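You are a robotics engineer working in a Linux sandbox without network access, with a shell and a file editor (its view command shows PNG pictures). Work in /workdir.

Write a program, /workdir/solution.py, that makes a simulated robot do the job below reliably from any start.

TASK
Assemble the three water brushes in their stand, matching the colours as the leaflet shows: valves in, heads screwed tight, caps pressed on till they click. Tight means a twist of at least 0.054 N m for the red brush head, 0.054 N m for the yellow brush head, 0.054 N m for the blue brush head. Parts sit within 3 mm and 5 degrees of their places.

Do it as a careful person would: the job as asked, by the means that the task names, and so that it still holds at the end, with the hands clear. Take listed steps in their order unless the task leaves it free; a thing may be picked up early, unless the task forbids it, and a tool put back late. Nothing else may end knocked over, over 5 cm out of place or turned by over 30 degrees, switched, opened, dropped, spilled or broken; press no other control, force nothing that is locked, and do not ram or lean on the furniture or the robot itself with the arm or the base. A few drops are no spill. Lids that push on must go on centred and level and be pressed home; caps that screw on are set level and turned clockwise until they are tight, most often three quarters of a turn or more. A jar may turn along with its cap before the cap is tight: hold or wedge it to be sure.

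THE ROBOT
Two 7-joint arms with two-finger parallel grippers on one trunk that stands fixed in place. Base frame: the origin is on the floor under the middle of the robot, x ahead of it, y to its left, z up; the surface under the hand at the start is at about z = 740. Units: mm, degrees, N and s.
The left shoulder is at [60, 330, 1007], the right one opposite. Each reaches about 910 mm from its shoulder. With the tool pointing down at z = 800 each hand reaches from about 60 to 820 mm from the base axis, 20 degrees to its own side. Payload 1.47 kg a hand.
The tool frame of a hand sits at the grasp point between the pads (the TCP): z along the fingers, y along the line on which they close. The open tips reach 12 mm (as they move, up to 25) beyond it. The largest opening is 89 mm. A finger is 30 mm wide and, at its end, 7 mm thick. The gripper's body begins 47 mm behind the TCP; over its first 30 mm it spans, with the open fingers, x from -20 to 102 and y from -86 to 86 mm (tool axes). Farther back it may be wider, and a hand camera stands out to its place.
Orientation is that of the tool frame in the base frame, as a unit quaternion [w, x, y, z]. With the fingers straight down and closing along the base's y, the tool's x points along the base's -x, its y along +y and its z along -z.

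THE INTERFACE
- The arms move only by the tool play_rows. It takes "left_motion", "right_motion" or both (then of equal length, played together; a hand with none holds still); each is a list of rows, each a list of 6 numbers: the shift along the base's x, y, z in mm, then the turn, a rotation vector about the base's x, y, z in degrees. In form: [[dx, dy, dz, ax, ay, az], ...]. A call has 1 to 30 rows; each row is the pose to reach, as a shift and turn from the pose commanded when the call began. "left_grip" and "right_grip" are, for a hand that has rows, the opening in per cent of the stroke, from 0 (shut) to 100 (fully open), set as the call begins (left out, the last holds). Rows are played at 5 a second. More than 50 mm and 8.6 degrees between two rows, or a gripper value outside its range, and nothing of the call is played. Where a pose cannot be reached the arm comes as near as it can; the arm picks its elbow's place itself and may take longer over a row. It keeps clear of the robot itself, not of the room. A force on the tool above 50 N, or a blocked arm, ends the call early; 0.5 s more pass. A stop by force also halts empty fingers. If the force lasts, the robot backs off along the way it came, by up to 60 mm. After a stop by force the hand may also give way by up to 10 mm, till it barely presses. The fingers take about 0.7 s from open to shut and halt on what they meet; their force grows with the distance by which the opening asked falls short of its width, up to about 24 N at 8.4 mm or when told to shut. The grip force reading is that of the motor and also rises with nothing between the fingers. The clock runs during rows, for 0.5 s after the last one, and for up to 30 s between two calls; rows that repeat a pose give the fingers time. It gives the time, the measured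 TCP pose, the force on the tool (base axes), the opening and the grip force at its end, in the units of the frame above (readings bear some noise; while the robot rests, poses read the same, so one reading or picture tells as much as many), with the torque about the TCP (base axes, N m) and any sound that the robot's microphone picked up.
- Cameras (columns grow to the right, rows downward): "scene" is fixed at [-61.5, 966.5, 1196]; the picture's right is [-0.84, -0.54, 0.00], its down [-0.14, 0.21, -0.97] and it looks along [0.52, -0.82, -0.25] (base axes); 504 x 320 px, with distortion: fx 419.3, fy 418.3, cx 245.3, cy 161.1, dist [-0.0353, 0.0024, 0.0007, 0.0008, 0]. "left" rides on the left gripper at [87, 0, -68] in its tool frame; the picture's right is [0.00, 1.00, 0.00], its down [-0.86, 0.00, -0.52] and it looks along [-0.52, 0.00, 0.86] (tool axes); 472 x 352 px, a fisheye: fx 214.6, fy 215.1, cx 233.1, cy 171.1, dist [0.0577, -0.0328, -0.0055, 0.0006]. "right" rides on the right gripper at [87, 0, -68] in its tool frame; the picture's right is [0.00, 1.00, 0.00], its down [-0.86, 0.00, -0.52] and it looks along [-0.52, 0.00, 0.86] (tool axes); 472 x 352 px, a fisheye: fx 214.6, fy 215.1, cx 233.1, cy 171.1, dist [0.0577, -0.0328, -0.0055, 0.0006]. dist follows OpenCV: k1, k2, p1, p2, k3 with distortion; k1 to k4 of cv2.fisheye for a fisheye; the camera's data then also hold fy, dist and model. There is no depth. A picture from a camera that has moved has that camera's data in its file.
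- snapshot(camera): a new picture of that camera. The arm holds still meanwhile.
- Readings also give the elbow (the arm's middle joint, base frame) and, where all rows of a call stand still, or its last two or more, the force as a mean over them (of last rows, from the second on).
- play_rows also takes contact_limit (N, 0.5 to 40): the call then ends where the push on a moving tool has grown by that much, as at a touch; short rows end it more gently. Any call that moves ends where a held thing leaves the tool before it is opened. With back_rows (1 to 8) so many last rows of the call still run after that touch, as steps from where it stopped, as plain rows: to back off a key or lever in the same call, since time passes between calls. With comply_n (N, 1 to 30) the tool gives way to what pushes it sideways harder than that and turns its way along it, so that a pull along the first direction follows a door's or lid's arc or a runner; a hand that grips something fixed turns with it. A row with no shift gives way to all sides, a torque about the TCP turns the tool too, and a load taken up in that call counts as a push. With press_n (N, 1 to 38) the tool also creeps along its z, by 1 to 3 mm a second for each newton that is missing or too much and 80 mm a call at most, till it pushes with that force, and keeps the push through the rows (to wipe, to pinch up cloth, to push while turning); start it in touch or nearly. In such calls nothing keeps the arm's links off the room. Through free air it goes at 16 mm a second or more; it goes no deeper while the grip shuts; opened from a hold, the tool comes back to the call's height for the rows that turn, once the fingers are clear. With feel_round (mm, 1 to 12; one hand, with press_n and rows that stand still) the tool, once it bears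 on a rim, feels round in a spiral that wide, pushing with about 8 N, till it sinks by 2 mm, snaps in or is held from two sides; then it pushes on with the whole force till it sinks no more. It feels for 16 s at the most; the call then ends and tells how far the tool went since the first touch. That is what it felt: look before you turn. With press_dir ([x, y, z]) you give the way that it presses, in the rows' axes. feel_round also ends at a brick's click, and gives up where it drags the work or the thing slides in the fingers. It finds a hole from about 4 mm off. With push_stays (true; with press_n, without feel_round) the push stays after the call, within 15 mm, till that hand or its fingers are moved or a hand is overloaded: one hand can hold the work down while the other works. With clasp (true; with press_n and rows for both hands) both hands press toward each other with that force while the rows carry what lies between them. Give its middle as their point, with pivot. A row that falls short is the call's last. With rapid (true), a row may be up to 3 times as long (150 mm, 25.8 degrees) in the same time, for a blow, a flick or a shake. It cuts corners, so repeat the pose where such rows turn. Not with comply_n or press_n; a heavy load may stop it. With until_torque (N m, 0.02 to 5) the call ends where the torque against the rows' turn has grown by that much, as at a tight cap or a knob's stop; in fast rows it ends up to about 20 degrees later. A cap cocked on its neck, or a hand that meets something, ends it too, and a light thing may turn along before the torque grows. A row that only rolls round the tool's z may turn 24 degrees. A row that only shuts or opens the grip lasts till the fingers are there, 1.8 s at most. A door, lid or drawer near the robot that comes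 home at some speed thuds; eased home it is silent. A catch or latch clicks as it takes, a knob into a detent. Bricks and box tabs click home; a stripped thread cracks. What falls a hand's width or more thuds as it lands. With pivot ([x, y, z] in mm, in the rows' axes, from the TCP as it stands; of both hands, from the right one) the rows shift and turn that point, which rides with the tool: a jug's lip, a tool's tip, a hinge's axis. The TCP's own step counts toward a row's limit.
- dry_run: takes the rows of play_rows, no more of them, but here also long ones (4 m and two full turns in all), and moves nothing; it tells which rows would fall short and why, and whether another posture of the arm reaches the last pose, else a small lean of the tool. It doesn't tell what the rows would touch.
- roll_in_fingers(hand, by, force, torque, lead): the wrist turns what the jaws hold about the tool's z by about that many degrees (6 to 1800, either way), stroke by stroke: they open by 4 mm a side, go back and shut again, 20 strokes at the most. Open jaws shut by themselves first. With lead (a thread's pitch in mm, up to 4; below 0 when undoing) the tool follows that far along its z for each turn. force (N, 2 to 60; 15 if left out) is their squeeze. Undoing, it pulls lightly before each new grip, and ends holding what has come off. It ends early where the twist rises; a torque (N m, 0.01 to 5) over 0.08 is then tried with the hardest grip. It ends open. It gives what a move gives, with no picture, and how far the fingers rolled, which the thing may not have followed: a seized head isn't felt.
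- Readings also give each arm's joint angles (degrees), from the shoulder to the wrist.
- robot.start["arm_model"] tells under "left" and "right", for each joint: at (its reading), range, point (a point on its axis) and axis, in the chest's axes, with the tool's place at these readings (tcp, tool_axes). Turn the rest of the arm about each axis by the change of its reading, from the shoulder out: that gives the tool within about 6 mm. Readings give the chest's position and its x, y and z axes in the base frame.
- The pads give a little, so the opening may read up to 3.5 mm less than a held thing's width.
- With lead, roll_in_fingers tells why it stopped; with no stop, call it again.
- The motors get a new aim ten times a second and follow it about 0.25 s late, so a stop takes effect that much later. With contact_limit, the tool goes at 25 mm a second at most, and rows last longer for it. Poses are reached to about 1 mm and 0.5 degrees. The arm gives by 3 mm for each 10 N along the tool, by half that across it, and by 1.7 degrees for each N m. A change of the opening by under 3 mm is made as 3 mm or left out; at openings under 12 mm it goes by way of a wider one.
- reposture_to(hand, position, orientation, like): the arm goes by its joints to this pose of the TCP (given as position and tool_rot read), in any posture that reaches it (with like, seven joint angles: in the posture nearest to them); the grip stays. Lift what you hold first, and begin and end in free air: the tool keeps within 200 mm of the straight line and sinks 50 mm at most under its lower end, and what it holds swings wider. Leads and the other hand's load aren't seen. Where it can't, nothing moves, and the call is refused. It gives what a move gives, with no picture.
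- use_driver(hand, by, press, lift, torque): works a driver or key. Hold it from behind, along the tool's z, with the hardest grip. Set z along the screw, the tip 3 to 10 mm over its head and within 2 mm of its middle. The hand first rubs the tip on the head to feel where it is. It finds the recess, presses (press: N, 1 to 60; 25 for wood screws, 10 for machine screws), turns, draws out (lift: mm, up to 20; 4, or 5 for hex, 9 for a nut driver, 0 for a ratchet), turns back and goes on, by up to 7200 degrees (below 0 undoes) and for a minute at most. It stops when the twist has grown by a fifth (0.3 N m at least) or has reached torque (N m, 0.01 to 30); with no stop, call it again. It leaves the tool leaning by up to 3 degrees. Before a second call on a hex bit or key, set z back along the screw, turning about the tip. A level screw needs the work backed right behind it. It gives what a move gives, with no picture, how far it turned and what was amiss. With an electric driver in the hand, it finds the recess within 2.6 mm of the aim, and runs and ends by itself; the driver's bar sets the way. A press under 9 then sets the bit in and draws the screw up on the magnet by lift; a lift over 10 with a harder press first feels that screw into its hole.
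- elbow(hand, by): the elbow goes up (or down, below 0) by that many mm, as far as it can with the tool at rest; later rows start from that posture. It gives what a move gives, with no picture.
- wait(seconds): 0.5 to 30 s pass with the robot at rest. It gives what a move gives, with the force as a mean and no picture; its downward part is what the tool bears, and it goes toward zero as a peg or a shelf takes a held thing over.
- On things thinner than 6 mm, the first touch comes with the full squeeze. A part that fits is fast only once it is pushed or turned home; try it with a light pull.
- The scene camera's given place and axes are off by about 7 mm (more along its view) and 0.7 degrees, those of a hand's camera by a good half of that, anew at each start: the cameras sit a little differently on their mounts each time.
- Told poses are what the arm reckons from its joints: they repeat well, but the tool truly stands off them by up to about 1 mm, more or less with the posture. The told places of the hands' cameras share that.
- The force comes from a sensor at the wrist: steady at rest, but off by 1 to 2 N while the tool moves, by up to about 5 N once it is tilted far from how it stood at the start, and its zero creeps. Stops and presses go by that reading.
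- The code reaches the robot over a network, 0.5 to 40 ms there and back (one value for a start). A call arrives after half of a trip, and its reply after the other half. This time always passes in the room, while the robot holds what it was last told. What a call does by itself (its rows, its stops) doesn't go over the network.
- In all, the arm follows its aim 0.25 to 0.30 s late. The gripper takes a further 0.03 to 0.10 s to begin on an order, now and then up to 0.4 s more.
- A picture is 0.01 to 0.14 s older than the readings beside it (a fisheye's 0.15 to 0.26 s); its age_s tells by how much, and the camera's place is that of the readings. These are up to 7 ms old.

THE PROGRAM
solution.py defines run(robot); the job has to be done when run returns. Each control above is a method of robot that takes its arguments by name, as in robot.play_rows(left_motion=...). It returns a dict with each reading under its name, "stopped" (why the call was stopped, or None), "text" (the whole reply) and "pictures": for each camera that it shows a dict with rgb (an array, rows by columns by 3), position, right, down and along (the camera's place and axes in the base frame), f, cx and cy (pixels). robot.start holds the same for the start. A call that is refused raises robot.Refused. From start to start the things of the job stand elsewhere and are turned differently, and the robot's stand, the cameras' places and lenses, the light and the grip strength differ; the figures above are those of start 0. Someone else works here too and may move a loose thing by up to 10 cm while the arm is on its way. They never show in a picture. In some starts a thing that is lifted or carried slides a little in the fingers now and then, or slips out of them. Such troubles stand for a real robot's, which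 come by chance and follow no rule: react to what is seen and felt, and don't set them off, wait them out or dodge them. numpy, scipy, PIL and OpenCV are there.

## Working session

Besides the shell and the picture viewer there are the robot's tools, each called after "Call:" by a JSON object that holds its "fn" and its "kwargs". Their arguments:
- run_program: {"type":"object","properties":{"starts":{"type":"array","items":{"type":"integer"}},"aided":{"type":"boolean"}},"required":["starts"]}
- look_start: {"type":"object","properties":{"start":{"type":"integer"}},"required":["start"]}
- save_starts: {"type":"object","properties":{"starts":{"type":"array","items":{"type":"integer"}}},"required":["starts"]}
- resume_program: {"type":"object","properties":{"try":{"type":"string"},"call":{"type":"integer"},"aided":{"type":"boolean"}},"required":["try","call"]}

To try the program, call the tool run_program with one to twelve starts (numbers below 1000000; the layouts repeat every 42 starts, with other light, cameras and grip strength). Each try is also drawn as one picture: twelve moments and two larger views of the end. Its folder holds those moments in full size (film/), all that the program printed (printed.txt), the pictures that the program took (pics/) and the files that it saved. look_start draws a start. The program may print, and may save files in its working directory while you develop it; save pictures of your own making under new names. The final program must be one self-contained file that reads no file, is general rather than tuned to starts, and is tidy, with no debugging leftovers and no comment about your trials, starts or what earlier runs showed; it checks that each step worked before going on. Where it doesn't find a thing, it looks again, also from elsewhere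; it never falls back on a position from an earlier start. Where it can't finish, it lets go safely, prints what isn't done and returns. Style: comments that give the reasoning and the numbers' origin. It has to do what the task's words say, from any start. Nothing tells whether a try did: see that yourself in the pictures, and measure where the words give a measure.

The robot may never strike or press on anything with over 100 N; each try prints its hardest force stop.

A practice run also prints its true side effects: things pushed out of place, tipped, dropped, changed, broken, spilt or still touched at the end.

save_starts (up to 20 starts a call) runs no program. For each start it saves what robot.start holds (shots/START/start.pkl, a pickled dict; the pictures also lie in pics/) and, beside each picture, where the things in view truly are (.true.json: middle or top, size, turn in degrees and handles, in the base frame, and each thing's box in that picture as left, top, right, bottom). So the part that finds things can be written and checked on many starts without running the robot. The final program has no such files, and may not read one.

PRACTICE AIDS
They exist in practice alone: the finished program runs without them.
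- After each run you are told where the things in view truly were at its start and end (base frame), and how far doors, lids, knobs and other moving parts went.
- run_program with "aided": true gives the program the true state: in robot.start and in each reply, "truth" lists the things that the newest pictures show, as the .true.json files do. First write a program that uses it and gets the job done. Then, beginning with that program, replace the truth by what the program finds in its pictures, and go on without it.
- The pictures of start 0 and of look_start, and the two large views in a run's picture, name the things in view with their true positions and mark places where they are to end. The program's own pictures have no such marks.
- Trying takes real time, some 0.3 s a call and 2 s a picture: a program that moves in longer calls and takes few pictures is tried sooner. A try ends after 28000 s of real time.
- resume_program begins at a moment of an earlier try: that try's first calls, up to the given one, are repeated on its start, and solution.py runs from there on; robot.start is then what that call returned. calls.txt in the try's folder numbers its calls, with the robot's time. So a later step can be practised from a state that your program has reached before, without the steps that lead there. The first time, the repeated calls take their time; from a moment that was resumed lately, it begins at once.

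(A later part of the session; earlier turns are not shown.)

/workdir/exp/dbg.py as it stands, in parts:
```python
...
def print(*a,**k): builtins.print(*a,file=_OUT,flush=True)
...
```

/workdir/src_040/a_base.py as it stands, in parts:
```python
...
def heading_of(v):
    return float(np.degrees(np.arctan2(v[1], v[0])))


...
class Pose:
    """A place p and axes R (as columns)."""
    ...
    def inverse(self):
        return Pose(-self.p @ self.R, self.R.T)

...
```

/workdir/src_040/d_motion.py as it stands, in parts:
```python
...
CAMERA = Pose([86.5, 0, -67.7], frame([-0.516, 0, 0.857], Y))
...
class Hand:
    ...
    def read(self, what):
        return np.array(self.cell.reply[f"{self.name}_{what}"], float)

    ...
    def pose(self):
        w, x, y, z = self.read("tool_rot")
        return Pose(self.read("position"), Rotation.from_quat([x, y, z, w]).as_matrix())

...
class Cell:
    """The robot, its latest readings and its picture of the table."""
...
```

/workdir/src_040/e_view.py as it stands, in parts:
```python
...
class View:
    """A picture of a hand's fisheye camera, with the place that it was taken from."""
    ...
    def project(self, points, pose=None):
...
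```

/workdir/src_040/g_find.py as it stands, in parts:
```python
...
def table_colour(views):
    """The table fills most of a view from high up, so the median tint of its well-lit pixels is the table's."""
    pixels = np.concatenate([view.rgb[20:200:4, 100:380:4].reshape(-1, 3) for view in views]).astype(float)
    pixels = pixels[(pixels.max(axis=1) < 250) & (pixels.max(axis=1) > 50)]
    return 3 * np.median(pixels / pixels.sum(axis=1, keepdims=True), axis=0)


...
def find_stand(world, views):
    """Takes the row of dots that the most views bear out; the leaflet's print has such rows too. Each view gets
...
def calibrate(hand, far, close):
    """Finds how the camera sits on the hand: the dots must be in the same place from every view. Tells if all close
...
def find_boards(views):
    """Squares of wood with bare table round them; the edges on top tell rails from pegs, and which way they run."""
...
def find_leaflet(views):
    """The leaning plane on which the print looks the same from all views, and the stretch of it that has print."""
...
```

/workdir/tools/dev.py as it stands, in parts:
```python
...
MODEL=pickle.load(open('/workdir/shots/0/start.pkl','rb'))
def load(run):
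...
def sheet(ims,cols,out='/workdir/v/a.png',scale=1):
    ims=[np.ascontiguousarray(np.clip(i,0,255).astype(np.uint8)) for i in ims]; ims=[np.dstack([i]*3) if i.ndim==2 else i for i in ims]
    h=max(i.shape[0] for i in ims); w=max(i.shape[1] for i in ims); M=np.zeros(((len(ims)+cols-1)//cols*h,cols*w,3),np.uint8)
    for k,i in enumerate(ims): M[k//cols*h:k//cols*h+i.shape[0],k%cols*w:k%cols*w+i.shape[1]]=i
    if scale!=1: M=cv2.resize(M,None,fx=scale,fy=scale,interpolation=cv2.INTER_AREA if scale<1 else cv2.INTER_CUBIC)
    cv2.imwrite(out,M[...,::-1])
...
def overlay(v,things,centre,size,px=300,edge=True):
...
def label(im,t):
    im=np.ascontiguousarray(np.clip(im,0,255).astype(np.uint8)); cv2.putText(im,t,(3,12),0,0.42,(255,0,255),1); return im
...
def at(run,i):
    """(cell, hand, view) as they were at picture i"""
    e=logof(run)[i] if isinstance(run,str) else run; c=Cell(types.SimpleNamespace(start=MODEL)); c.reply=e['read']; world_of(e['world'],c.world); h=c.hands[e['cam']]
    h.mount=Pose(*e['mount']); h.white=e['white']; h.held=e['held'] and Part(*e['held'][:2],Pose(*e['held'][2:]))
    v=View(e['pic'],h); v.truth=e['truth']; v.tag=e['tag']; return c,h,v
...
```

Call:
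{"fn": "run_program", "kwargs": {"starts": [176,177,178,179,180,181,182,183,184,185,186,187]}}

```text
start 176: the program ran to its end; ended at 1997 s after 1193 calls; force stops 0; side effects: none; picture: runs/040_start176/film.png
truly, at the start (base frame, mm): water brush stand middle [549.0, -52.0, 758.0], turned -166.0 degrees; red water brush barrel middle [603.0, 173.0, 768.0], turned -98.0 degrees; flow valve middle [758.0, 237.0, 746.0], turned 63.0 degrees; yellow water brush barrel middle [620.0, 295.0, 768.0], turned -98.0 degrees; blue water brush barrel middle [612.0, 234.0, 768.0], turned -98.0 degrees; flow valve middle [680.0, 186.0, 760.0], turned 88.0 degrees; red brush head middle [654.0, -326.0, 759.0], turned 18.0 degrees; red brush cap middle [727.0, -288.0, 759.0], turned -83.0 degrees; yellow brush head middle [619.0, -316.0, 759.0], turned 103.0 degrees; yellow brush cap middle [759.0, -161.0, 750.0], turned -8.0 degrees; blue brush head middle [697.0, -170.0, 759.0], turned -154.0 degrees; blue brush cap middle [557.0, -298.0, 759.0], turned 166.0 degrees; water brush parts board middle [630.0, -245.0, 748.0], turned -97.0 degrees
truly, at the end (base frame, mm): water brush stand middle [549.0, -52.0, 758.0], turned -166.0 degrees; red water brush barrel middle [604.0, -42.0, 799.0], turned -167.0 degrees; flow valve middle [758.0, 237.0, 746.0], turned 63.0 degrees; yellow water brush barrel middle [550.0, -56.0, 799.0], turned -169.0 degrees; flow valve middle [550.0, -56.0, 851.0], turned -105.0 degrees; blue water brush barrel middle [496.0, -69.0, 799.0], turned -166.0 degrees; flow valve middle [604.0, -43.0, 851.0], turned 73.0 degrees; red brush head middle [604.0, -42.0, 867.0], turned -107.0 degrees; red brush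 cap middle [604.0, -42.0, 890.0], turned -106.0 degrees; yellow brush head middle [550.0, -56.0, 868.0], turned -106.0 degrees; yellow brush cap middle [550.0, -56.0, 891.0], turned 138.0 degrees; blue brush head middle [695.0, -170.0, 759.0], turned -176.0 degrees; blue brush cap middle [555.0, -298.0, 759.0], turned 166.0 degrees; red painting shirt middle [562.0, -537.0, 762.0], its own corners (two of the hem, then the upper outer ends) [[542.0, -579.0, 741.0], [577.0, -544.0, 762.0], [496.0, -621.0, 743.0], [637.0, -569.0, 741.0]], the middle of its top edge [484.0, -437.0, 744.0], 24% lying open; water brush parts board middle [630.0, -246.0, 748.0], turned -97.0 degrees
the valve isn't where it seemed to be
the valve isn't where it seemed to be
the valve isn't where it seemed to be
the valve isn't where it seemed to be
there is no valve in the blue brush
the valve isn't where it seemed to be
the valve isn't where it seemed to be
the valve isn't where it seemed to be
the valve isn't where it seemed to be
there is no valve in the blue brush
no valve is in sight
the right hand finds no place to look from
Not done: blue valve, blue head, blue cap

start 177: the program ran to its end; ended at 1414 s after 854 calls; force stops 0; side effects: none; picture: runs/040_start177/film.png
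truly, at the start (base frame, mm): water brush stand middle [646.0, -3.0, 758.0], turned 178.0 degrees; red water brush barrel middle [614.0, 230.0, 768.0], turned -93.0 degrees; flow valve middle [751.0, 446.0, 746.0], turned -4.0 degrees; yellow water brush barrel middle [622.0, 354.0, 768.0], turned -93.0 degrees; flow valve middle [690.0, 318.0, 760.0], turned 178.0 degrees; blue water brush barrel middle [618.0, 292.0, 768.0], turned -93.0 degrees; flow valve middle [705.0, 179.0, 751.0], turned 88.0 degrees; red brush head middle [759.0, -110.0, 758.0], turned 42.0 degrees; red brush cap middle [591.0, -90.0, 759.0], turned 81.0 degrees; yellow brush head middle [605.0, -374.0, 750.0], turned 82.0 degrees; yellow brush cap middle [589.0, -186.0, 759.0], turned 22.0 degrees; blue brush head middle [792.0, -23.0, 750.0], turned -131.0 degrees; blue brush cap middle [709.0, -350.0, 750.0], turned -63.0 degrees; water brush parts board middle [647.0, 291.0, 751.0], turned -93.0 degrees; water brush parts board middle [685.0, -180.0, 748.0], turned -90.0 degrees; red painting shirt middle [612.0, -487.0, 762.0], its own corners (two of the hem, then the upper outer ends) [[592.0, -529.0, 741.0], [627.0, -494.0, 762.0], [546.0, -571.0, 743.0], [687.0, -519.0, 741.0]], the middle of its top edge [534.0, -387.0, 744.0], 24% lying open
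truly, at the end (base frame, mm): water brush stand middle [646.0, -3.0, 758.0], turned 178.0 degrees; red water brush barrel middle [702.0, -9.0, 799.0], turned 176.0 degrees; flow valve middle [646.0, -7.0, 851.0], turned -45.0 degrees; yellow water brush barrel middle [646.0, -7.0, 799.0], turned 177.0 degrees; flow valve middle [702.0, -9.0, 851.0], turned 146.0 degrees; blue water brush barrel middle [590.0, -5.0, 799.0], turned 176.0 degrees; flow valve middle [590.0, -5.0, 851.0], turned 82.0 degrees; red brush head middle [702.0, -9.0, 867.0], turned -86.0 degrees; red brush cap middle [702.0, -9.0, 890.0], turned -122.0 degrees; yellow brush head middle [646.0, -7.0, 868.0], turned -168.0 degrees; yellow brush cap middle [646.0, -7.0, 890.0], turned -120.0 degrees; blue brush head middle [590.0, -5.0, 870.0], turned -125.0 degrees; blue brush cap middle [590.0, -5.0, 890.0], turned 176.0 degrees; red painting shirt middle [612.0, -487.0, 762.0], its own corners (two of the hem, then the upper outer ends) [[592.0, -529.0, 741.0], [627.0, -494.0, 762.0], [546.0, -571.0, 743.0], [687.0, -519.0, 741.0]], the middle of its top edge [534.0, -387.0, 744.0], 24% lying open; water brush parts board middle [647.0, 291.0, 751.0], turned -93.0 degrees
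the valve sits otherwise in the fingers than was planned for
the valve sits otherwise in the fingers than was planned for
All three brushes are assembled.

start 178: the program ran to its end; ended at 1467 s after 924 calls; force stops 0; side effects: none; picture: runs/040_start178/film.png
truly, at the start (base frame, mm): water brush stand middle [601.0, 57.0, 758.0], turned -4.0 degrees; red water brush barrel middle [656.0, 168.0, 768.0], turned -90.0 degrees; flow valve middle [807.0, 150.0, 746.0], turned 92.0 degrees; yellow water brush barrel middle [656.0, 292.0, 768.0], turned -90.0 degrees; flow valve middle [653.0, 135.0, 760.0], turned 10.0 degrees; blue water brush barrel middle [656.0, 230.0, 768.0], turned -90.0 degrees; flow valve middle [781.0, 199.0, 760.0], turned -19.0 degrees; red brush head middle [759.0, -271.0, 759.0], turned 149.0 degrees; red brush cap middle [699.0, -288.0, 759.0], turned -76.0 degrees; yellow brush head middle [555.0, -154.0, 750.0], turned -176.0 degrees; yellow brush cap middle [685.0, -167.0, 759.0], turned 77.0 degrees; blue brush head middle [589.0, -251.0, 759.0], turned 82.0 degrees; blue brush cap middle [667.0, -224.0, 759.0], turned -43.0 degrees; water brush parts board middle [688.0, -231.0, 748.0], turned -92.0 degrees; red painting shirt middle [612.0, -537.0, 762.0], its own corners (two of the hem, then the upper outer ends) [[592.0, -579.0, 741.0], [627.0, -544.0, 762.0], [546.0, -621.0, 743.0], [687.0, -569.0, 741.0]], the middle of its top edge [534.0, -437.0, 744.0], 24% lying open; water brush parts board middle [685.0, 230.0, 751.0], turned -90.0 degrees
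truly, at the end (base frame, mm): water brush stand middle [601.0, 57.0, 758.0], turned -4.0 degrees; red water brush barrel middle [545.0, 65.0, 799.0], turned 175.0 degrees; yellow water brush barrel middle [601.0, 61.0, 799.0], turned 175.0 degrees; blue water brush barrel middle [657.0, 57.0, 799.0], turned 176.0 degrees; red brush head middle [545.0, 65.0, 867.0], turned 154.0 degrees; red brush cap middle [545.0, 65.0, 890.0], turned -158.0 degrees; yellow brush head middle [601.0, 61.0, 868.0], turned 112.0 degrees; yellow brush cap middle [601.0, 61.0, 890.0], turned -136.0 degrees; blue brush head middle [657.0, 57.0, 870.0], turned -114.0 degrees; blue brush cap middle [657.0, 57.0, 890.0], turned -95.0 degrees; red painting shirt middle [612.0, -537.0, 762.0], its own corners (two of the hem, then the upper outer ends) [[592.0, -579.0, 741.0], [627.0, -544.0, 762.0], [546.0, -621.0, 743.0], [687.0, -569.0, 741.0]], the middle of its top edge [534.0, -437.0, 744.0], 24% lying open
the red head doesn't go in
the red head doesn't go in
the red head doesn't go in
All three brushes are assembled.

start 179: the program ran to its end; ended at 1131 s after 670 calls; force stops 0; side effects: none; picture: runs/040_start179/film.png
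truly, at the start (base frame, mm): water brush stand middle [556.0, 59.0, 758.0], turned 83.0 degrees; red water brush barrel middle [607.0, 221.0, 768.0], turned -90.0 degrees; flow valve middle [528.0, 304.0, 751.0], turned 37.0 degrees; yellow water brush barrel middle [607.0, 345.0, 768.0], turned -90.0 degrees; flow valve middle [735.0, 370.0, 760.0], turned -115.0 degrees; blue water brush barrel middle [607.0, 283.0, 768.0], turned -90.0 degrees; flow valve middle [652.0, 190.0, 760.0], turned -1.0 degrees; red brush head middle [701.0, -207.0, 758.0], turned 144.0 degrees; red brush cap middle [672.0, -134.0, 759.0], turned 13.0 degrees; yellow brush head middle [593.0, -136.0, 758.0], turned 159.0 degrees; yellow brush cap middle [713.0, -111.0, 759.0], turned -9.0 degrees; blue brush head middle [653.0, -211.0, 758.0], turned -85.0 degrees; blue brush cap middle [506.0, -116.0, 750.0], turned -176.0 degrees; water brush parts board middle [637.0, -182.0, 748.0], turned -91.0 degrees; water brush parts board middle [636.0, 282.0, 751.0], turned -90.0 degrees
truly, at the end (base frame, mm): water brush stand middle [556.0, 59.0, 758.0], turned 83.0 degrees; red water brush barrel middle [545.0, 4.0, 799.0], turned -100.0 degrees; flow valve middle [560.0, 115.0, 851.0], turned 151.0 degrees; yellow water brush barrel middle [552.0, 59.0, 799.0], turned -99.0 degrees; flow valve middle [552.0, 59.0, 851.0], turned -170.0 degrees; blue water brush barrel middle [560.0, 115.0, 799.0], turned -99.0 degrees; flow valve middle [545.0, 4.0, 851.0], turned -16.0 degrees; red brush head middle [545.0, 4.0, 867.0], turned -143.0 degrees; red brush cap middle [545.0, 4.0, 890.0], turned -109.0 degrees; yellow brush head middle [552.0, 59.0, 868.0], turned 172.0 degrees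; yellow brush cap middle [552.0, 59.0, 890.0], turned -166.0 degrees; blue brush head middle [559.0, 115.0, 870.0], turned 156.0 degrees; blue brush cap middle [559.0, 115.0, 890.0], turned 63.0 degrees; red painting shirt middle [562.0, -487.0, 762.0], its own corners (two of the hem, then the upper outer ends) [[542.0, -529.0, 741.0], [576.0, -494.0, 762.0], [495.0, -571.0, 743.0], [636.0, -519.0, 741.0]], the middle of its top edge [484.0, -387.0, 744.0], 24% lying open; water brush parts board middle [635.0, 283.0, 751.0], turned -90.0 degrees
All three brushes are assembled.

start 180: the program ran to its end; ended at 1486 s after 859 calls; force stops 0; side effects: none; picture: runs/040_start180/film.png
truly, at the start (base frame, mm): water brush stand middle [583.0, 13.0, 758.0], turned 68.0 degrees; red water brush barrel middle [605.0, 168.0, 768.0], turned -90.0 degrees; flow valve middle [802.0, 290.0, 746.0], turned -105.0 degrees; yellow water brush barrel middle [606.0, 292.0, 768.0], turned -90.0 degrees; flow valve middle [705.0, 138.0, 760.0], turned 114.0 degrees; blue water brush barrel middle [605.0, 230.0, 768.0], turned -90.0 degrees; flow valve middle [625.0, 334.0, 751.0], turned -77.0 degrees; red brush head middle [555.0, -208.0, 758.0], turned 72.0 degrees; red brush cap middle [550.0, -255.0, 759.0], turned -169.0 degrees; yellow brush head middle [750.0, -217.0, 749.0], turned 10.0 degrees; yellow brush cap middle [542.0, -147.0, 759.0], turned -43.0 degrees; blue brush head middle [767.0, -178.0, 749.0], turned 4.0 degrees; blue brush cap middle [721.0, -326.0, 758.0], turned 116.0 degrees; water brush parts board middle [635.0, -230.0, 748.0], turned -90.0 degrees; water brush parts board middle [634.0, 230.0, 751.0], turned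 -90.0 degrees
truly, at the end (base frame, mm): water brush stand middle [583.0, 13.0, 758.0], turned 68.0 degrees; red water brush barrel middle [558.0, -37.0, 799.0], turned -114.0 degrees; flow valve middle [601.0, 67.0, 851.0], turned 97.0 degrees; yellow water brush barrel middle [579.0, 15.0, 799.0], turned -114.0 degrees; flow valve middle [579.0, 15.0, 851.0], turned 164.0 degrees; blue water brush barrel middle [601.0, 67.0, 799.0], turned -114.0 degrees; flow valve middle [558.0, -37.0, 851.0], turned 169.0 degrees; red brush head middle [558.0, -37.0, 867.0], turned -130.0 degrees; red brush cap middle [558.0, -37.0, 890.0], turned -151.0 degrees; yellow brush head middle [579.0, 15.0, 868.0], turned 82.0 degrees; yellow brush cap middle [579.0, 15.0, 890.0], turned 169.0 degrees; blue brush head middle [601.0, 67.0, 870.0], turned -8.0 degrees; blue brush cap middle [601.0, 67.0, 890.0], turned 158.0 degrees; red painting shirt middle [562.0, -537.0, 762.0], its own corners (two of the hem, then the upper outer ends) [[542.0, -579.0, 741.0], [577.0, -544.0, 762.0], [496.0, -621.0, 743.0], [637.0, -569.0, 741.0]], the middle of its top edge [484.0, -437.0, 744.0], 24% lying open
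the fingers met something on their way down to the valve
the fingers find no hold on the blue head
All three brushes are assembled.

start 181: the program ran to its end; ended at 1331 s after 763 calls; force stops 0; side effects: none; picture: runs/040_start181/film.png
truly, at the start (base frame, mm): water brush stand middle [608.0, -126.0, 758.0], turned 178.0 degrees; red water brush barrel middle [610.0, 58.0, 768.0], turned -88.0 degrees; flow valve middle [702.0, 211.0, 760.0], turned 16.0 degrees; yellow water brush barrel middle [606.0, 182.0, 768.0], turned -88.0 degrees; blue water brush barrel middle [608.0, 120.0, 768.0], turned -88.0 degrees; red brush head middle [637.0, -334.0, 758.0], turned -140.0 degrees; red brush cap middle [631.0, -489.0, 750.0], turned -126.0 degrees; yellow brush head middle [615.0, -268.0, 758.0], turned -29.0 degrees; yellow brush cap middle [566.0, -338.0, 759.0], turned 8.0 degrees; blue brush head middle [544.0, -253.0, 758.0], turned -53.0 degrees; blue brush cap middle [726.0, -271.0, 759.0], turned 13.0 degrees; water brush parts board middle [631.0, -329.0, 748.0], turned -89.0 degrees
truly, at the end (base frame, mm): water brush stand middle [608.0, -126.0, 758.0], turned 178.0 degrees; red water brush barrel middle [664.0, -132.0, 799.0], turned 176.0 degrees; yellow water brush barrel middle [608.0, -130.0, 799.0], turned 176.0 degrees; flow valve middle [664.0, -132.0, 851.0], turned -94.0 degrees; blue water brush barrel middle [552.0, -128.0, 799.0], turned 176.0 degrees; red brush head middle [664.0, -132.0, 867.0], turned -92.0 degrees; red brush cap middle [664.0, -132.0, 890.0], turned -85.0 degrees; yellow brush head middle [608.0, -130.0, 868.0], turned -127.0 degrees; yellow brush cap middle [608.0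, -130.0, 890.0], turned -64.0 degrees; blue brush head middle [552.0, -128.0, 870.0], turned -171.0 degrees; blue brush cap middle [552.0, -128.0, 890.0], turned -103.0 degrees; red painting shirt middle [562.0, -637.0, 762.0], its own corners (two of the hem, then the upper outer ends) [[542.0, -679.0, 741.0], [577.0, -644.0, 762.0], [496.0, -721.0, 743.0], [637.0, -669.0, 741.0]], the middle of its top edge [484.0, -537.0, 744.0], 24% lying open; water brush parts board middle [631.0, -329.0, 748.0], turned -89.0 degrees
the valve isn't where it seemed to be
the valve isn't where it seemed to be
the red head isn't where it seemed to be
All three brushes are assembled.

start 182: the program ran to its end; ended at 1391 s after 802 calls; force stops 0; side effects: none; picture: runs/040_start182/film.png
truly, at the start (base frame, mm): water brush stand middle [573.0, 98.0, 758.0], turned -97.0 degrees; red water brush barrel middle [600.0, 267.0, 768.0], turned -92.0 degrees; flow valve middle [540.0, 234.0, 760.0], turned 175.0 degrees; yellow water brush barrel middle [605.0, 391.0, 768.0], turned -92.0 degrees; flow valve middle [517.0, 436.0, 746.0], turned -70.0 degrees; blue water brush barrel middle [602.0, 329.0, 768.0], turned -92.0 degrees; flow valve middle [685.0, 269.0, 760.0], turned 147.0 degrees; red brush head middle [662.0, -213.0, 758.0], turned 101.0 degrees; red brush cap middle [597.0, -42.0, 759.0], turned 74.0 degrees; yellow brush head middle [598.0, -115.0, 758.0], turned -91.0 degrees; yellow brush cap middle [569.0, -142.0, 759.0], turned 10.0 degrees; blue brush head middle [748.0, -58.0, 750.0], turned -43.0 degrees; blue brush cap middle [624.0, -165.0, 759.0], turned -98.0 degrees; water brush parts board middle [632.0, -123.0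, 748.0], turned -83.0 degrees; red painting shirt middle [562.0, -437.0, 762.0], its own corners (two of the hem, then the upper outer ends) [[542.0, -479.0, 741.0], [576.0, -444.0, 762.0], [496.0, -521.0, 743.0], [637.0, -469.0, 741.0]], the middle of its top edge [484.0, -337.0, 744.0], 24% lying open; water brush parts board middle [631.0, 328.0, 751.0], turned -92.0 degrees
truly, at the end (base frame, mm): water brush stand middle [573.0, 98.0, 758.0], turned -97.0 degrees; red water brush barrel middle [584.0, 154.0, 799.0], turned -99.0 degrees; yellow water brush barrel middle [577.0, 98.0, 799.0], turned -100.0 degrees; blue water brush barrel middle [570.0, 42.0, 799.0], turned -100.0 degrees; red brush head middle [584.0, 154.0, 867.0], turned -147.0 degrees; red brush cap middle [584.0, 154.0, 890.0], turned -153.0 degrees; yellow brush head middle [577.0, 98.0, 868.0], turned -175.0 degrees; yellow brush cap middle [577.0, 98.0, 890.0], turned -157.0 degrees; blue brush head middle [570.0, 42.0, 870.0], turned 145.0 degrees; blue brush cap middle [570.0, 42.0, 890.0], turned -126.0 degrees; red painting shirt middle [562.0, -437.0, 762.0], its own corners (two of the hem, then the upper outer ends) [[542.0, -479.0, 741.0], [576.0, -444.0, 762.0], [496.0, -521.0, 743.0], [637.0, -469.0, 741.0]], the middle of its top edge [484.0, -337.0, 744.0], 24% lying open; water brush parts board middle [631.0, 328.0, 751.0], turned -92.0 degrees
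the left hand can't put the blue barrel in as it holds it
the left hand can't put the blue barrel in as it holds it
the left hand can't put the blue barrel in as it holds it
All three brushes are assembled.

start 183: the program ran to its end; ended at 1219 s after 719 calls; force stops 0; side effects: none; picture: runs/040_start183/film.png
truly, at the start (base frame, mm): water brush stand middle [593.0, -45.0, 758.0], turned 15.0 degrees; red water brush barrel middle [622.0, 163.0, 768.0], turned -85.0 degrees; flow valve middle [748.0, 361.0, 746.0], turned -22.0 degrees; yellow water brush barrel middle [611.0, 287.0, 768.0], turned -85.0 degrees; flow valve middle [693.0, 134.0, 760.0], turned 115.0 degrees; blue water brush barrel middle [616.0, 225.0, 768.0], turned -85.0 degrees; flow valve middle [532.0, 176.0, 746.0], turned -78.0 degrees; red brush head middle [569.0, -293.0, 758.0], turned -22.0 degrees; red brush cap middle [642.0, -176.0, 759.0], turned -166.0 degrees; yellow brush head middle [683.0, -259.0, 758.0], turned 106.0 degrees; yellow brush cap middle [635.0, -247.0, 759.0], turned 100.0 degrees; blue brush head middle [578.0, -346.0, 752.0], turned -167.0 degrees; blue brush cap middle [526.0, -203.0, 756.0], turned -129.0 degrees; water brush parts board middle [635.0, -230.0, 748.0], turned -90.0 degrees; water brush parts board middle [645.0, 228.0, 751.0], turned -85.0 degrees
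truly, at the end (base frame, mm): water brush stand middle [593.0, -45.0, 758.0], turned 15.0 degrees; red water brush barrel middle [538.0, -56.0, 799.0], turned -167.0 degrees; flow valve middle [592.0, -41.0, 851.0], turned 164.0 degrees; yellow water brush barrel middle [592.0, -42.0, 799.0], turned -166.0 degrees; flow valve middle [538.0, -56.0, 851.0], turned 71.0 degrees; blue water brush barrel middle [646.0, -27.0, 799.0], turned -167.0 degrees; flow valve middle [646.0, -27.0, 851.0], turned -140.0 degrees; red brush head middle [538.0, -56.0, 867.0], turned -119.0 degrees; red brush cap middle [538.0, -56.0, 890.0], turned 156.0 degrees; yellow brush head middle [592.0, -42.0, 868.0], turned 164.0 degrees; yellow brush cap middle [592.0, -42.0, 890.0], turned -103.0 degrees; blue brush head middle [646.0, -27.0, 870.0], turned -134.0 degrees; blue brush cap middle [646.0, -27.0, 890.0], turned -96.0 degrees; red painting shirt middle [562.0, -537.0, 762.0], its own corners (two of the hem, then the upper outer ends) [[542.0, -579.0, 741.0], [577.0, -544.0, 762.0], [496.0, -621.0, 743.0], [637.0, -569.0, 741.0]], the middle of its top edge [484.0, -437.0, 744.0], 24% lying open
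All three brushes are assembled.

start 184: the program ran to its end; ended at 1488 s after 874 calls; force stops 0; side effects: none; picture: runs/040_start184/film.png
truly, at the start (base frame, mm): water brush stand middle [564.0, -37.0, 758.0], turned -92.0 degrees; red water brush barrel middle [606.0, 118.0, 768.0], turned -90.0 degrees; flow valve middle [582.0, 295.0, 746.0], turned 0.0 degrees; yellow water brush barrel middle [606.0, 242.0, 768.0], turned -90.0 degrees; flow valve middle [596.0, 65.0, 746.0], turned 19.0 degrees; blue water brush barrel middle [606.0, 180.0, 768.0], turned -90.0 degrees; flow valve middle [691.0, 131.0, 760.0], turned 47.0 degrees; red brush head middle [570.0, -252.0, 758.0], turned -21.0 degrees; red brush cap middle [618.0, -251.0, 759.0], turned -29.0 degrees; yellow brush head middle [648.0, -311.0, 759.0], turned -1.0 degrees; yellow brush cap middle [718.0, -382.0, 759.0], turned -139.0 degrees; blue brush head middle [527.0, -343.0, 755.0], turned -121.0 degrees; blue brush cap middle [661.0, -256.0, 759.0], turned 144.0 degrees; water brush parts board middle [635.0, 180.0, 751.0], turned -90.0 degrees
truly, at the end (base frame, mm): water brush stand middle [508.0, -60.0, 758.0], turned -96.0 degrees; red water brush barrel middle [518.0, -4.0, 799.0], turned -98.0 degrees; flow valve middle [506.0, -116.0, 851.0], turned 159.0 degrees; yellow water brush barrel middle [512.0, -60.0, 799.0], turned -98.0 degrees; flow valve middle [518.0, -4.0, 851.0], turned -3.0 degrees; blue water brush barrel middle [506.0, -116.0, 799.0], turned -97.0 degrees; flow valve middle [512.0, -60.0, 851.0], turned -167.0 degrees; red brush head middle [518.0, -4.0, 867.0], turned 168.0 degrees; red brush cap middle [518.0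, -4.0, 890.0], turned -165.0 degrees; yellow brush head middle [512.0, -60.0, 868.0], turned -168.0 degrees; yellow brush cap middle [512.0, -60.0, 890.0], turned -172.0 degrees; blue brush head middle [506.0, -116.0, 870.0], turned -111.0 degrees; blue brush cap middle [506.0, -116.0, 890.0], turned -114.0 degrees; red painting shirt middle [562.0, -587.0, 762.0], its own corners (two of the hem, then the upper outer ends) [[542.0, -629.0, 741.0], [577.0, -594.0, 762.0], [496.0, -671.0, 743.0], [637.0, -619.0, 741.0]], the middle of its top edge [484.0, -487.0, 744.0], 24% lying open; water brush parts board middle [634.0, -321.0, 748.0], turned -93.0 degrees
the valve sits otherwise in the fingers than was planned for
there is no valve in the red brush
All three brushes are assembled.

start 185: the program ran to its end; ended at 1283 s after 743 calls; force stops 0; side effects: none; picture: runs/040_start185/film.png
truly, at the start (base frame, mm): water brush stand middle [658.0, -12.0, 758.0], turned -32.0 degrees; red water brush barrel middle [656.0, 168.0, 768.0], turned -90.0 degrees; flow valve middle [732.0, 377.0, 746.0], turned -7.0 degrees; yellow water brush barrel middle [656.0, 292.0, 768.0], turned -90.0 degrees; flow valve middle [683.0, 336.0, 751.0], turned -112.0 degrees; blue water brush barrel middle [656.0, 230.0, 768.0], turned -90.0 degrees; flow valve middle [705.0, 138.0, 760.0], turned -121.0 degrees; red brush head middle [587.0, -275.0, 758.0], turned 66.0 degrees; red brush cap middle [758.0, -171.0, 759.0], turned -4.0 degrees; yellow brush head middle [676.0, -319.0, 758.0], turned 86.0 degrees; yellow brush cap middle [507.0, -238.0, 750.0], turned 178.0 degrees; blue brush head middle [688.0, -152.0, 758.0], turned 79.0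 degrees; blue brush cap middle [829.0, -350.0, 750.0], turned 169.0 degrees; water brush parts board middle [675.0, -232.0, 748.0], turned -91.0 degrees; water brush parts board middle [685.0, 230.0, 751.0], turned -90.0 degrees
truly, at the end (base frame, mm): water brush stand middle [658.0, -12.0, 758.0], turned -32.0 degrees; red water brush barrel middle [613.0, 21.0, 799.0], turned -33.0 degrees; flow valve middle [707.0, -39.0, 851.0], turned -24.0 degrees; yellow water brush barrel middle [660.0, -9.0, 799.0], turned -35.0 degrees; flow valve middle [660.0, -9.0, 851.0], turned -158.0 degrees; blue water brush barrel middle [707.0, -39.0, 799.0], turned -34.0 degrees; flow valve middle [613.0, 21.0, 851.0], turned 157.0 degrees; red brush head middle [613.0, 21.0, 867.0], turned -121.0 degrees; red brush cap middle [613.0, 21.0, 890.0], turned -99.0 degrees; yellow brush head middle [660.0, -9.0, 868.0], turned -155.0 degrees; yellow brush cap middle [660.0, -9.0, 890.0], turned 169.0 degrees; blue brush head middle [707.0, -39.0, 870.0], turned -124.0 degrees; blue brush cap middle [707.0, -39.0, 890.0], turned -115.0 degrees; red painting shirt middle [612.0, -537.0, 762.0], its own corners (two of the hem, then the upper outer ends) [[592.0, -579.0, 741.0], [627.0, -544.0, 762.0], [546.0, -621.0, 743.0], [687.0, -569.0, 741.0]], the middle of its top edge [534.0, -437.0, 744.0], 24% lying open
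All three brushes are assembled.

start 186: the program ran to its end; ended at 2062 s after 1274 calls; force stops 0; side effects: none; picture: runs/040_start186/film.png
truly, at the start (base frame, mm): water brush stand middle [574.0, -113.0, 758.0], turned -16.0 degrees; red water brush barrel middle [609.0, 66.0, 768.0], turned -92.0 degrees; flow valve middle [772.0, 74.0, 750.0], turned 123.0 degrees; yellow water brush barrel middle [614.0, 190.0, 768.0], turned -92.0 degrees; flow valve middle [526.0, 190.0, 746.0], turned -86.0 degrees; blue water brush barrel middle [611.0, 128.0, 768.0], turned -92.0 degrees; flow valve middle [738.0, 274.0, 746.0], turned -41.0 degrees; red brush head middle [809.0, -312.0, 750.0], turned -172.0 degrees; red brush cap middle [720.0, -272.0, 759.0], turned -46.0 degrees; yellow brush head middle [617.0, -268.0, 759.0], turned -37.0 degrees; yellow brush cap middle [661.0, -317.0, 759.0], turned -79.0 degrees; blue brush head middle [535.0, -415.0, 759.0], turned -78.0 degrees; blue brush cap middle [563.0, -245.0, 759.0], turned -127.0 degrees; water brush parts board middle [640.0, 127.0, 751.0], turned -92.0 degrees; water brush parts board middle [635.0, -330.0, 748.0], turned -90.0 degrees
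truly, at the end (base frame, mm): water brush stand middle [574.0, -113.0, 758.0], turned -16.0 degrees; red water brush barrel middle [521.0, -94.0, 799.0], turned 162.0 degrees; flow valve middle [765.0, 75.0, 746.0], turned 94.0 degrees; yellow water brush barrel middle [575.0, -109.0, 799.0], turned 162.0 degrees; flow valve middle [574.0, -109.0, 851.0], turned 137.0 degrees; blue water brush barrel middle [629.0, -125.0, 799.0], turned 164.0 degrees; flow valve middle [521.0, -94.0, 851.0], turned 27.0 degrees; red brush head middle [521.0, -94.0, 867.0], turned -94.0 degrees; red brush cap middle [521.0, -94.0, 890.0], turned -178.0 degrees; yellow brush head middle [575.0, -109.0, 868.0], turned -107.0 degrees; yellow brush cap middle [575.0, -109.0, 890.0], turned -133.0 degrees; blue brush head middle [536.0, -417.0, 759.0], turned -68.0 degrees; blue brush cap middle [561.0, -247.0, 759.0], turned -125.0 degrees; red painting shirt middle [562.0, -637.0, 762.0], its own corners (two of the hem, then the upper outer ends) [[542.0, -679.0, 741.0], [577.0, -644.0, 762.0], [496.0, -721.0, 743.0], [637.0, -669.0, 741.0]], the middle of its top edge [484.0, -537.0, 744.0], 24% lying open; water brush parts board middle [635.0, -330.0, 748.0], turned -90.0 degrees
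the valve isn't where it seemed to be
the valve isn't where it seemed to be
the valve isn't where it seemed to be
the valve isn't where it seemed to be
there is no valve in the blue brush
the valve isn't where it seemed to be
the valve isn't where it seemed to be
the valve isn't where it seemed to be
the valve isn't where it seemed to be
there is no valve in the blue brush
the valve isn't where it seemed to be
the fingers met something on their way down to the valve
Not done: blue valve, blue head, blue cap

start 187: the program ran to its end; ended at 1362 s after 790 calls; force stops 0; side effects: none; picture: runs/040_start187/film.png
truly, at the start (base frame, mm): water brush stand middle [520.0, -3.0, 758.0], turned 38.0 degrees; red water brush barrel middle [566.0, 169.0, 768.0], turned -100.0 degrees; flow valve middle [767.0, 258.0, 746.0], turned -89.0 degrees; yellow water brush barrel middle [587.0, 292.0, 768.0], turned -100.0 degrees; blue water brush barrel middle [577.0, 230.0, 768.0], turned -100.0 degrees; flow valve middle [669.0, 276.0, 760.0], turned -73.0 degrees; red brush head middle [467.0, -170.0, 750.0], turned -162.0 degrees; red brush cap middle [726.0, -110.0, 750.0], turned 73.0 degrees; yellow brush head middle [726.0, -245.0, 759.0], turned -172.0 degrees; yellow brush cap middle [619.0, -177.0, 759.0], turned 111.0 degrees; blue brush head middle [494.0, -291.0, 750.0], turned 28.0 degrees; blue brush cap middle [523.0, -240.0, 755.0], turned -108.0 degrees; water brush parts board middle [605.0, 225.0, 751.0], turned -100.0 degrees; water brush parts board middle [635.0, -230.0, 748.0], turned -90.0 degrees
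truly, at the end (base frame, mm): water brush stand middle [520.0, -3.0, 758.0], turned 38.0 degrees; red water brush barrel middle [474.0, -34.0, 799.0], turned -144.0 degrees; flow valve middle [473.0, -34.0, 851.0], turned 42.0 degrees; yellow water brush barrel middle [518.0, 1.0, 799.0], turned -143.0 degrees; flow valve middle [562.0, 35.0, 851.0], turned 140.0 degrees; blue water brush barrel middle [562.0, 35.0, 799.0], turned -144.0 degrees; flow valve middle [518.0, 1.0, 851.0], turned 79.0 degrees; red brush head middle [474.0, -34.0, 867.0], turned 159.0 degrees; red brush cap middle [474.0, -34.0, 890.0], turned -170.0 degrees; yellow brush head middle [518.0, 1.0, 868.0], turned 141.0 degrees; yellow brush cap middle [518.0, 1.0, 890.0], turned 131.0 degrees; blue brush head middle [562.0, 35.0, 870.0], turned 151.0 degrees; blue brush cap middle [562.0, 35.0, 890.0], turned 43.0 degrees; red painting shirt middle [562.0, -537.0, 762.0], its own corners (two of the hem, then the upper outer ends) [[542.0, -579.0, 741.0], [577.0, -544.0, 762.0], [496.0, -621.0, 743.0], [637.0, -569.0, 741.0]], the middle of its top edge [484.0, -437.0, 744.0], 24% lying open; water brush parts board middle [605.0, 225.0, 751.0], turned -100.0 degrees
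the left hand can't put the red barrel in as it holds it
the left hand can't put the red barrel in as it holds it
the left hand can't put the red barrel in as it holds it
All three brushes are assembled.
```

```bash
cd /workdir; ls runs/040_start176/pics | wc -l; ls runs/040_start176/pics | head -8; cat runs/040_start176/pics/$(ls runs/040_start176/pics | grep json | sed -n 5p); echo; ls exp/l1.py; sed -n 1,40p exp/l1.py; grep -n "def " tools/*.py | cut -c1-120
```

```text
496
000_left.json
000_left.png
000_right.json
000_right.png
000_scene.json
000_scene.png
009_left.json
009_left.png
{"position": [479.8, 59.8, 1069.5], "right": [-0.0028, -1.0, 0.0025], "down": [-0.7556, 0.0004, -0.655], "along": [0.655, -0.0036, -0.7556], "f": 214.6, "cx": 233.1, "cy": 171.1, "fy": 215.1, "dist": [0.0577, -0.0328, -0.0055, 0.0006], "model": "fisheye", "age_s": 0.232}
exp/l1.py
exec(open('tools/dev.py').read())
d=pickle.load(open('runs/023_start23/log.pkl','rb'))
for i,e in enumerate(d['log']):
    if 920<e['read']['clock']<1000:
        c,h,v=at(e,0)
        q=h.joints; tool,pts,ax=h.arm.chain(q); B=h.arm.balls(q)
        print(i,e['tag'],e['read']['clock'],q,'tool',h.pose.p,'axis',h.pose.axis,'elbow',h.read('elbow'),pts[3],'wrist',pts[4],'lowest',(B[:,2]-B[:,3]).min())
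c=snap('023_start23',2); h=c.hands['right']; q=h.joints; tool,pts,ax=h.arm.chain(q); print(q,pts,h.arm.balls(q))
tools/dev.py:6:def load(run):
tools/dev.py:17:def sheet(ims,cols,out='/workdir/v/a.png',scale=1):
tools/dev.py:23:def false(v):
tools/dev.py:27:def overlay(v,things,centre,size,px=300,edge=True):
tools/dev.py:36:def label(im,t):
tools/dev.py:38:def tfind(T,name): return [t for t in T if name in t['name'] and 'centre' in t]
tools/dev.py:39:def prepare(run,boards=True):
tools/dev.py:46:def ortho(v,pose,w,h,res,step=10):
tools/dev.py:55:def compare(p,T):
tools/dev.py:61:def world_of(d,w=None):
tools/dev.py:68:def logof(run):
tools/dev.py:71:def at(run,i):
tools/dev.py:76:def setq(c,h,q):
tools/dev.py:79:def describe(g):
tools/dev.py:82:def snap(run,i):
tools/ed.py:1:def sub(f,a,b):
tools/layouts.py:4:def draw(s):
tools/lib0.py:4:def q2R(q): return Rot.from_quat([q[1],q[2],q[3],q[0]]).as_matrix()
tools/lib0.py:5:def R2q(R):
tools/lib0.py:8:def Rz(a): return Rot.from_euler('z',a,degrees=True).as_matrix()
tools/lib0.py:9:def Ry(a): return Rot.from_euler('y',a,degrees=True).as_matrix()
tools/lib0.py:10:def Rx(a): return Rot.from_euler('x',a,degrees=True).as_matrix()
tools/lib0.py:11:def ori(yaw=0,tilt=0):
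tools/lib0.py:15:    def __init__(s,robot):
tools/lib0.py:18:    def pose(s,h): return np.array(s.last[h+'_position'],float),q2R(s.last[h+'_tool_rot'])
tools/lib0.py:19:    def sync(s,h): s.cmd[h]=s.pose(h)
tools/lib0.py:20:    def rows(s,h,p,R,step=40,astep=8):
tools/lib0.py:24:    def move(s,h,p,R=None,grip=None,step=40,astep=8,hold=0,**kw):
tools/lib0.py:37:    def show(s,h,tag=''):
tools/lib0.py:40:    def snap(s,cam,tag=''):
tools/lib0.py:44:    def save(s): pickle.dump(s.log,open('log.pkl','wb'))
tools/lib0.py:45:    def look(s,h,target,dist,yaw,tilt,tag='',px=0):
tools/lib0.py:50:    def __init__(s,m,chest):
tools/lib0.py:55:    def fk(s,q):
tools/lib0.py:61:    def ik(s,p,R,q0,it=60,margin=4):
tools/lib0.py:72:    def __init__(s,pic):
tools/lib0.py:76:    def project(s,P):
tools/lib0.py:80:    def ray(s,uv):
tools/lib0.py:85:    def on_z(s,uv,z):
tools/lib0.py:87:    def ortho(s,o,u,v,w,h,res,grid=0):
tools/lib0.py:96:def save(f,im): cv2.imwrite(f,np.ascontiguousarray(im[...,::-1]))
tools/lib0.py:98:def unit(v): v=np.array(v,float); return v/np.linalg.norm(v)
tools/lib0.py:99:def hv(a): return Rz(a)[:,0]
tools/lib0.py:100:def frame(z,x):
tools/lib0.py:102:def tipz(w): return -30+np.sqrt(55**2-(w/2-9)**2)
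tools/lib0.py:104:    def __init__(s,robot):
tools/lib0.py:110:    def q(s,h): return np.array(s.last[h+'_joint angles'])
tools/lib0.py:111:    def best(s,h,p,R):
tools/lib0.py:119:    def hop(s,h,q,p=None,R=None,d=0):
tools/lib0.py:128:    def go(s,h,p,R):
tools/lib0.py:130:    def wait(s,t=0.5): s.last=s.r.wait(seconds=t)
tools/lib0.py:131:    def campose(s,target,dist,az,el,up=1):
tools/lib0.py:139:def tr(b,*keys):
tools/lib0.py:143:def short(r):
tools/lib0.py:145:def pick_lying(b,h,g,a,tdeg,rad,op):
tools/mkres.py:8:src=open('/workdir/tools/dev.py').read(); wo=src[src.index('def world_of'):src.index('_logs={}')]
tools/mkres.py:14:def _run(robot):
tools/truth.py:2:def things(s):
```

```bash
cd /workdir; export OMP_NUM_THREADS=1; cat > tools/plain.py <<'EOF'
# rebuilds Views from the pictures of a plain run
exec(open('/workdir/tools/dev.py').read())
import json,os
def plain(run,opening=0.0):
    c=Cell(types.SimpleNamespace(start=MODEL)); V=[]
    for f in sorted(glob.glob(f'/workdir/runs/{run}/pics/*.json'),key=lambda f:int(os.path.basename(f).split('_')[0])):
        n,cam=os.path.basename(f)[:-5].split('_')
        if int(n)==0 or cam=='scene': continue
        pic=json.load(open(f)); pic['rgb']=cv2.imread(f[:-4]+'png')[...,::-1].copy()
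        R=Rotation.from_matrix(np.column_stack([pic['right'],pic['down'],pic['along']])).as_matrix()
        t=Pose(pic['position'],R)@CAMERA.inverse(); x,y,z,w=Rotation.from_matrix(t.R).as_quat()
        r=dict(c.reply); r[cam+'_position']=t.p; r[cam+'_tool_rot']=[w,x,y,z]; r[cam+'_width']=opening; c.reply=r
        v=View(pic,c.hands[cam]); v.n=int(n); v.cam=cam; V.append(v)
    w=c.world; sv=[]; ahead=[]; k=0
    for h in c.hands.values():
        k=next(i for i,v in enumerate(V) if v.hand is h); own=V[k+2:k+5]; ahead+=V[k:k+2]
        close=[v for v in V[k+5:k+9] if v.hand is h]
        h.white=table_colour(own); w.leaflet=w.leaflet or find_leaflet(own+ahead); assert find_stand(w,own)
        print(h.name,calibrate(h,own,close),h.mount.p); sv+=own
    w.leaflet=find_leaflet(sv+ahead); w.boards=find_boards(sv)
    return c,V,sv
EOF
cat > exp/r12.py <<'EOF'
exec(open('/workdir/tools/plain.py').read())
for run,P in (('040_start176',[758,237,746.]),('040_start186',[765,75,746.])):
    c,V,sv=plain(run); w=c.world; P=np.array(P); print([(b.pose.p,heading_of(b.pose.R[:,0]),b.railed) for b in w.boards],w.leaflet.p)
    ims=[]
    for v in V:
        uv=v.project(P)
        if v.cam=='left' and 0<uv[0]<472 and 0<uv[1]<352 and v.at('free',P[None])[0]>0.5:
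            ims.append((v.n,label(overlay(v,[],P,90,170),f'{v.n} {np.linalg.norm(v.pose.p-P):.0f}'),np.linalg.norm(v.pose.p-P)))
    print(len(ims),[(n,round(d)) for n,_,d in ims])
    pick=ims[:3]+sorted(sorted(ims[3:],key=lambda t:t[2])[:21],key=lambda t:t[0])
    sheet([i for _,i,_ in pick],8,f'/workdir/v/{run[-3:]}.png')
EOF
python exp/r12.py
```

```text
left True [-2.76 -2.6  -7.61]
right True [-1.69 -0.29  4.13]
[(array([640.24, 230.38, 749.  ]), -7.602597725834012, True), (array([ 628.22, -244.93,  749.  ]), 173.58604568750872, False)] [781.19  30.65 742.67]
94 [(9, 374), (12, 468), (18, 466), (22, 469), (26, 331), (31, 434), (133, 516), (143, 225), (177, 457), (220, 483), (229, 152), (239, 182), (247, 405), (252, 400), (261, 457), (270, 154), (273, 123), (281, 220), (289, 443), (294, 449), (304, 483), (313, 141), (316, 147), (321, 466), (325, 468), (329, 330), (347, 141), (351, 153), (356, 466), (359, 469), (362, 330), (372, 409), (376, 401), (379, 311), (423, 467), (426, 469), (429, 330), (439, 409), (443, 401), (446, 311), (481, 172), (485, 148), (490, 466), (493, 469), (496, 330), (505, 409), (510, 401), (513, 312), (553, 466), (556, 469), (559, 330), (568, 409), (573, 401), (576, 311), (619, 466), (622, 468), (625, 330), (634, 409), (638, 400), (641, 310), (684, 466), (687, 469), (690, 331), (699, 408), (703, 401), (706, 309), (749, 466), (752, 469), (755, 331), (764, 409), (768, 402), (771, 310), (805, 316), (815, 466), (818, 469), (822, 330), (832, 409), (836, 400), (839, 310), (879, 466), (882, 469), (885, 330), (894, 409), (898, 401), (901, 310), (934, 466), (937, 469), (940, 330), (949, 409), (953, 401), (956, 311), (990, 466), (993, 469), (996, 330)]
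left True [-2.8   3.02 -1.09]
right True [-4.3  -5.62 -0.52]
[(array([ 635.87, -332.35,  749.  ]), 179.82788432376105, False), (array([640.66, 126.87, 749.  ]), -2.1642196635130473, True)] [779.49 -66.19 742.48]
77 [(10, 429), (13, 432), (19, 538), (23, 448), (27, 363), (31, 378), (37, 352), (41, 341), (134, 405), (149, 281), (236, 418), (248, 309), (279, 417), (292, 313), (352, 405), (360, 134), (364, 137), (370, 538), (373, 448), (377, 363), (403, 538), (406, 448), (410, 363), (424, 343), (427, 416), (462, 195), (471, 538), (474, 448), (478, 363), (492, 343), (495, 416), (543, 538), (546, 448), (550, 364), (563, 343), (566, 416), (608, 537), (611, 448), (615, 363), (628, 344), (631, 416), (676, 538), (679, 448), (683, 362), (696, 343), (699, 417), (741, 538), (744, 448), (748, 363), (761, 343), (764, 416), (808, 538), (812, 448), (816, 363), (829, 343), (832, 416), (874, 539), (877, 449), (881, 364), (894, 344), (897, 417), (938, 538), (941, 448), (945, 363), (959, 344), (962, 416), (1007, 538), (1010, 448), (1014, 363), (1027, 344), (1030, 416), (1064, 137), (1068, 139), (1075, 175), (1083, 538), (1086, 448), (1090, 363)]
```

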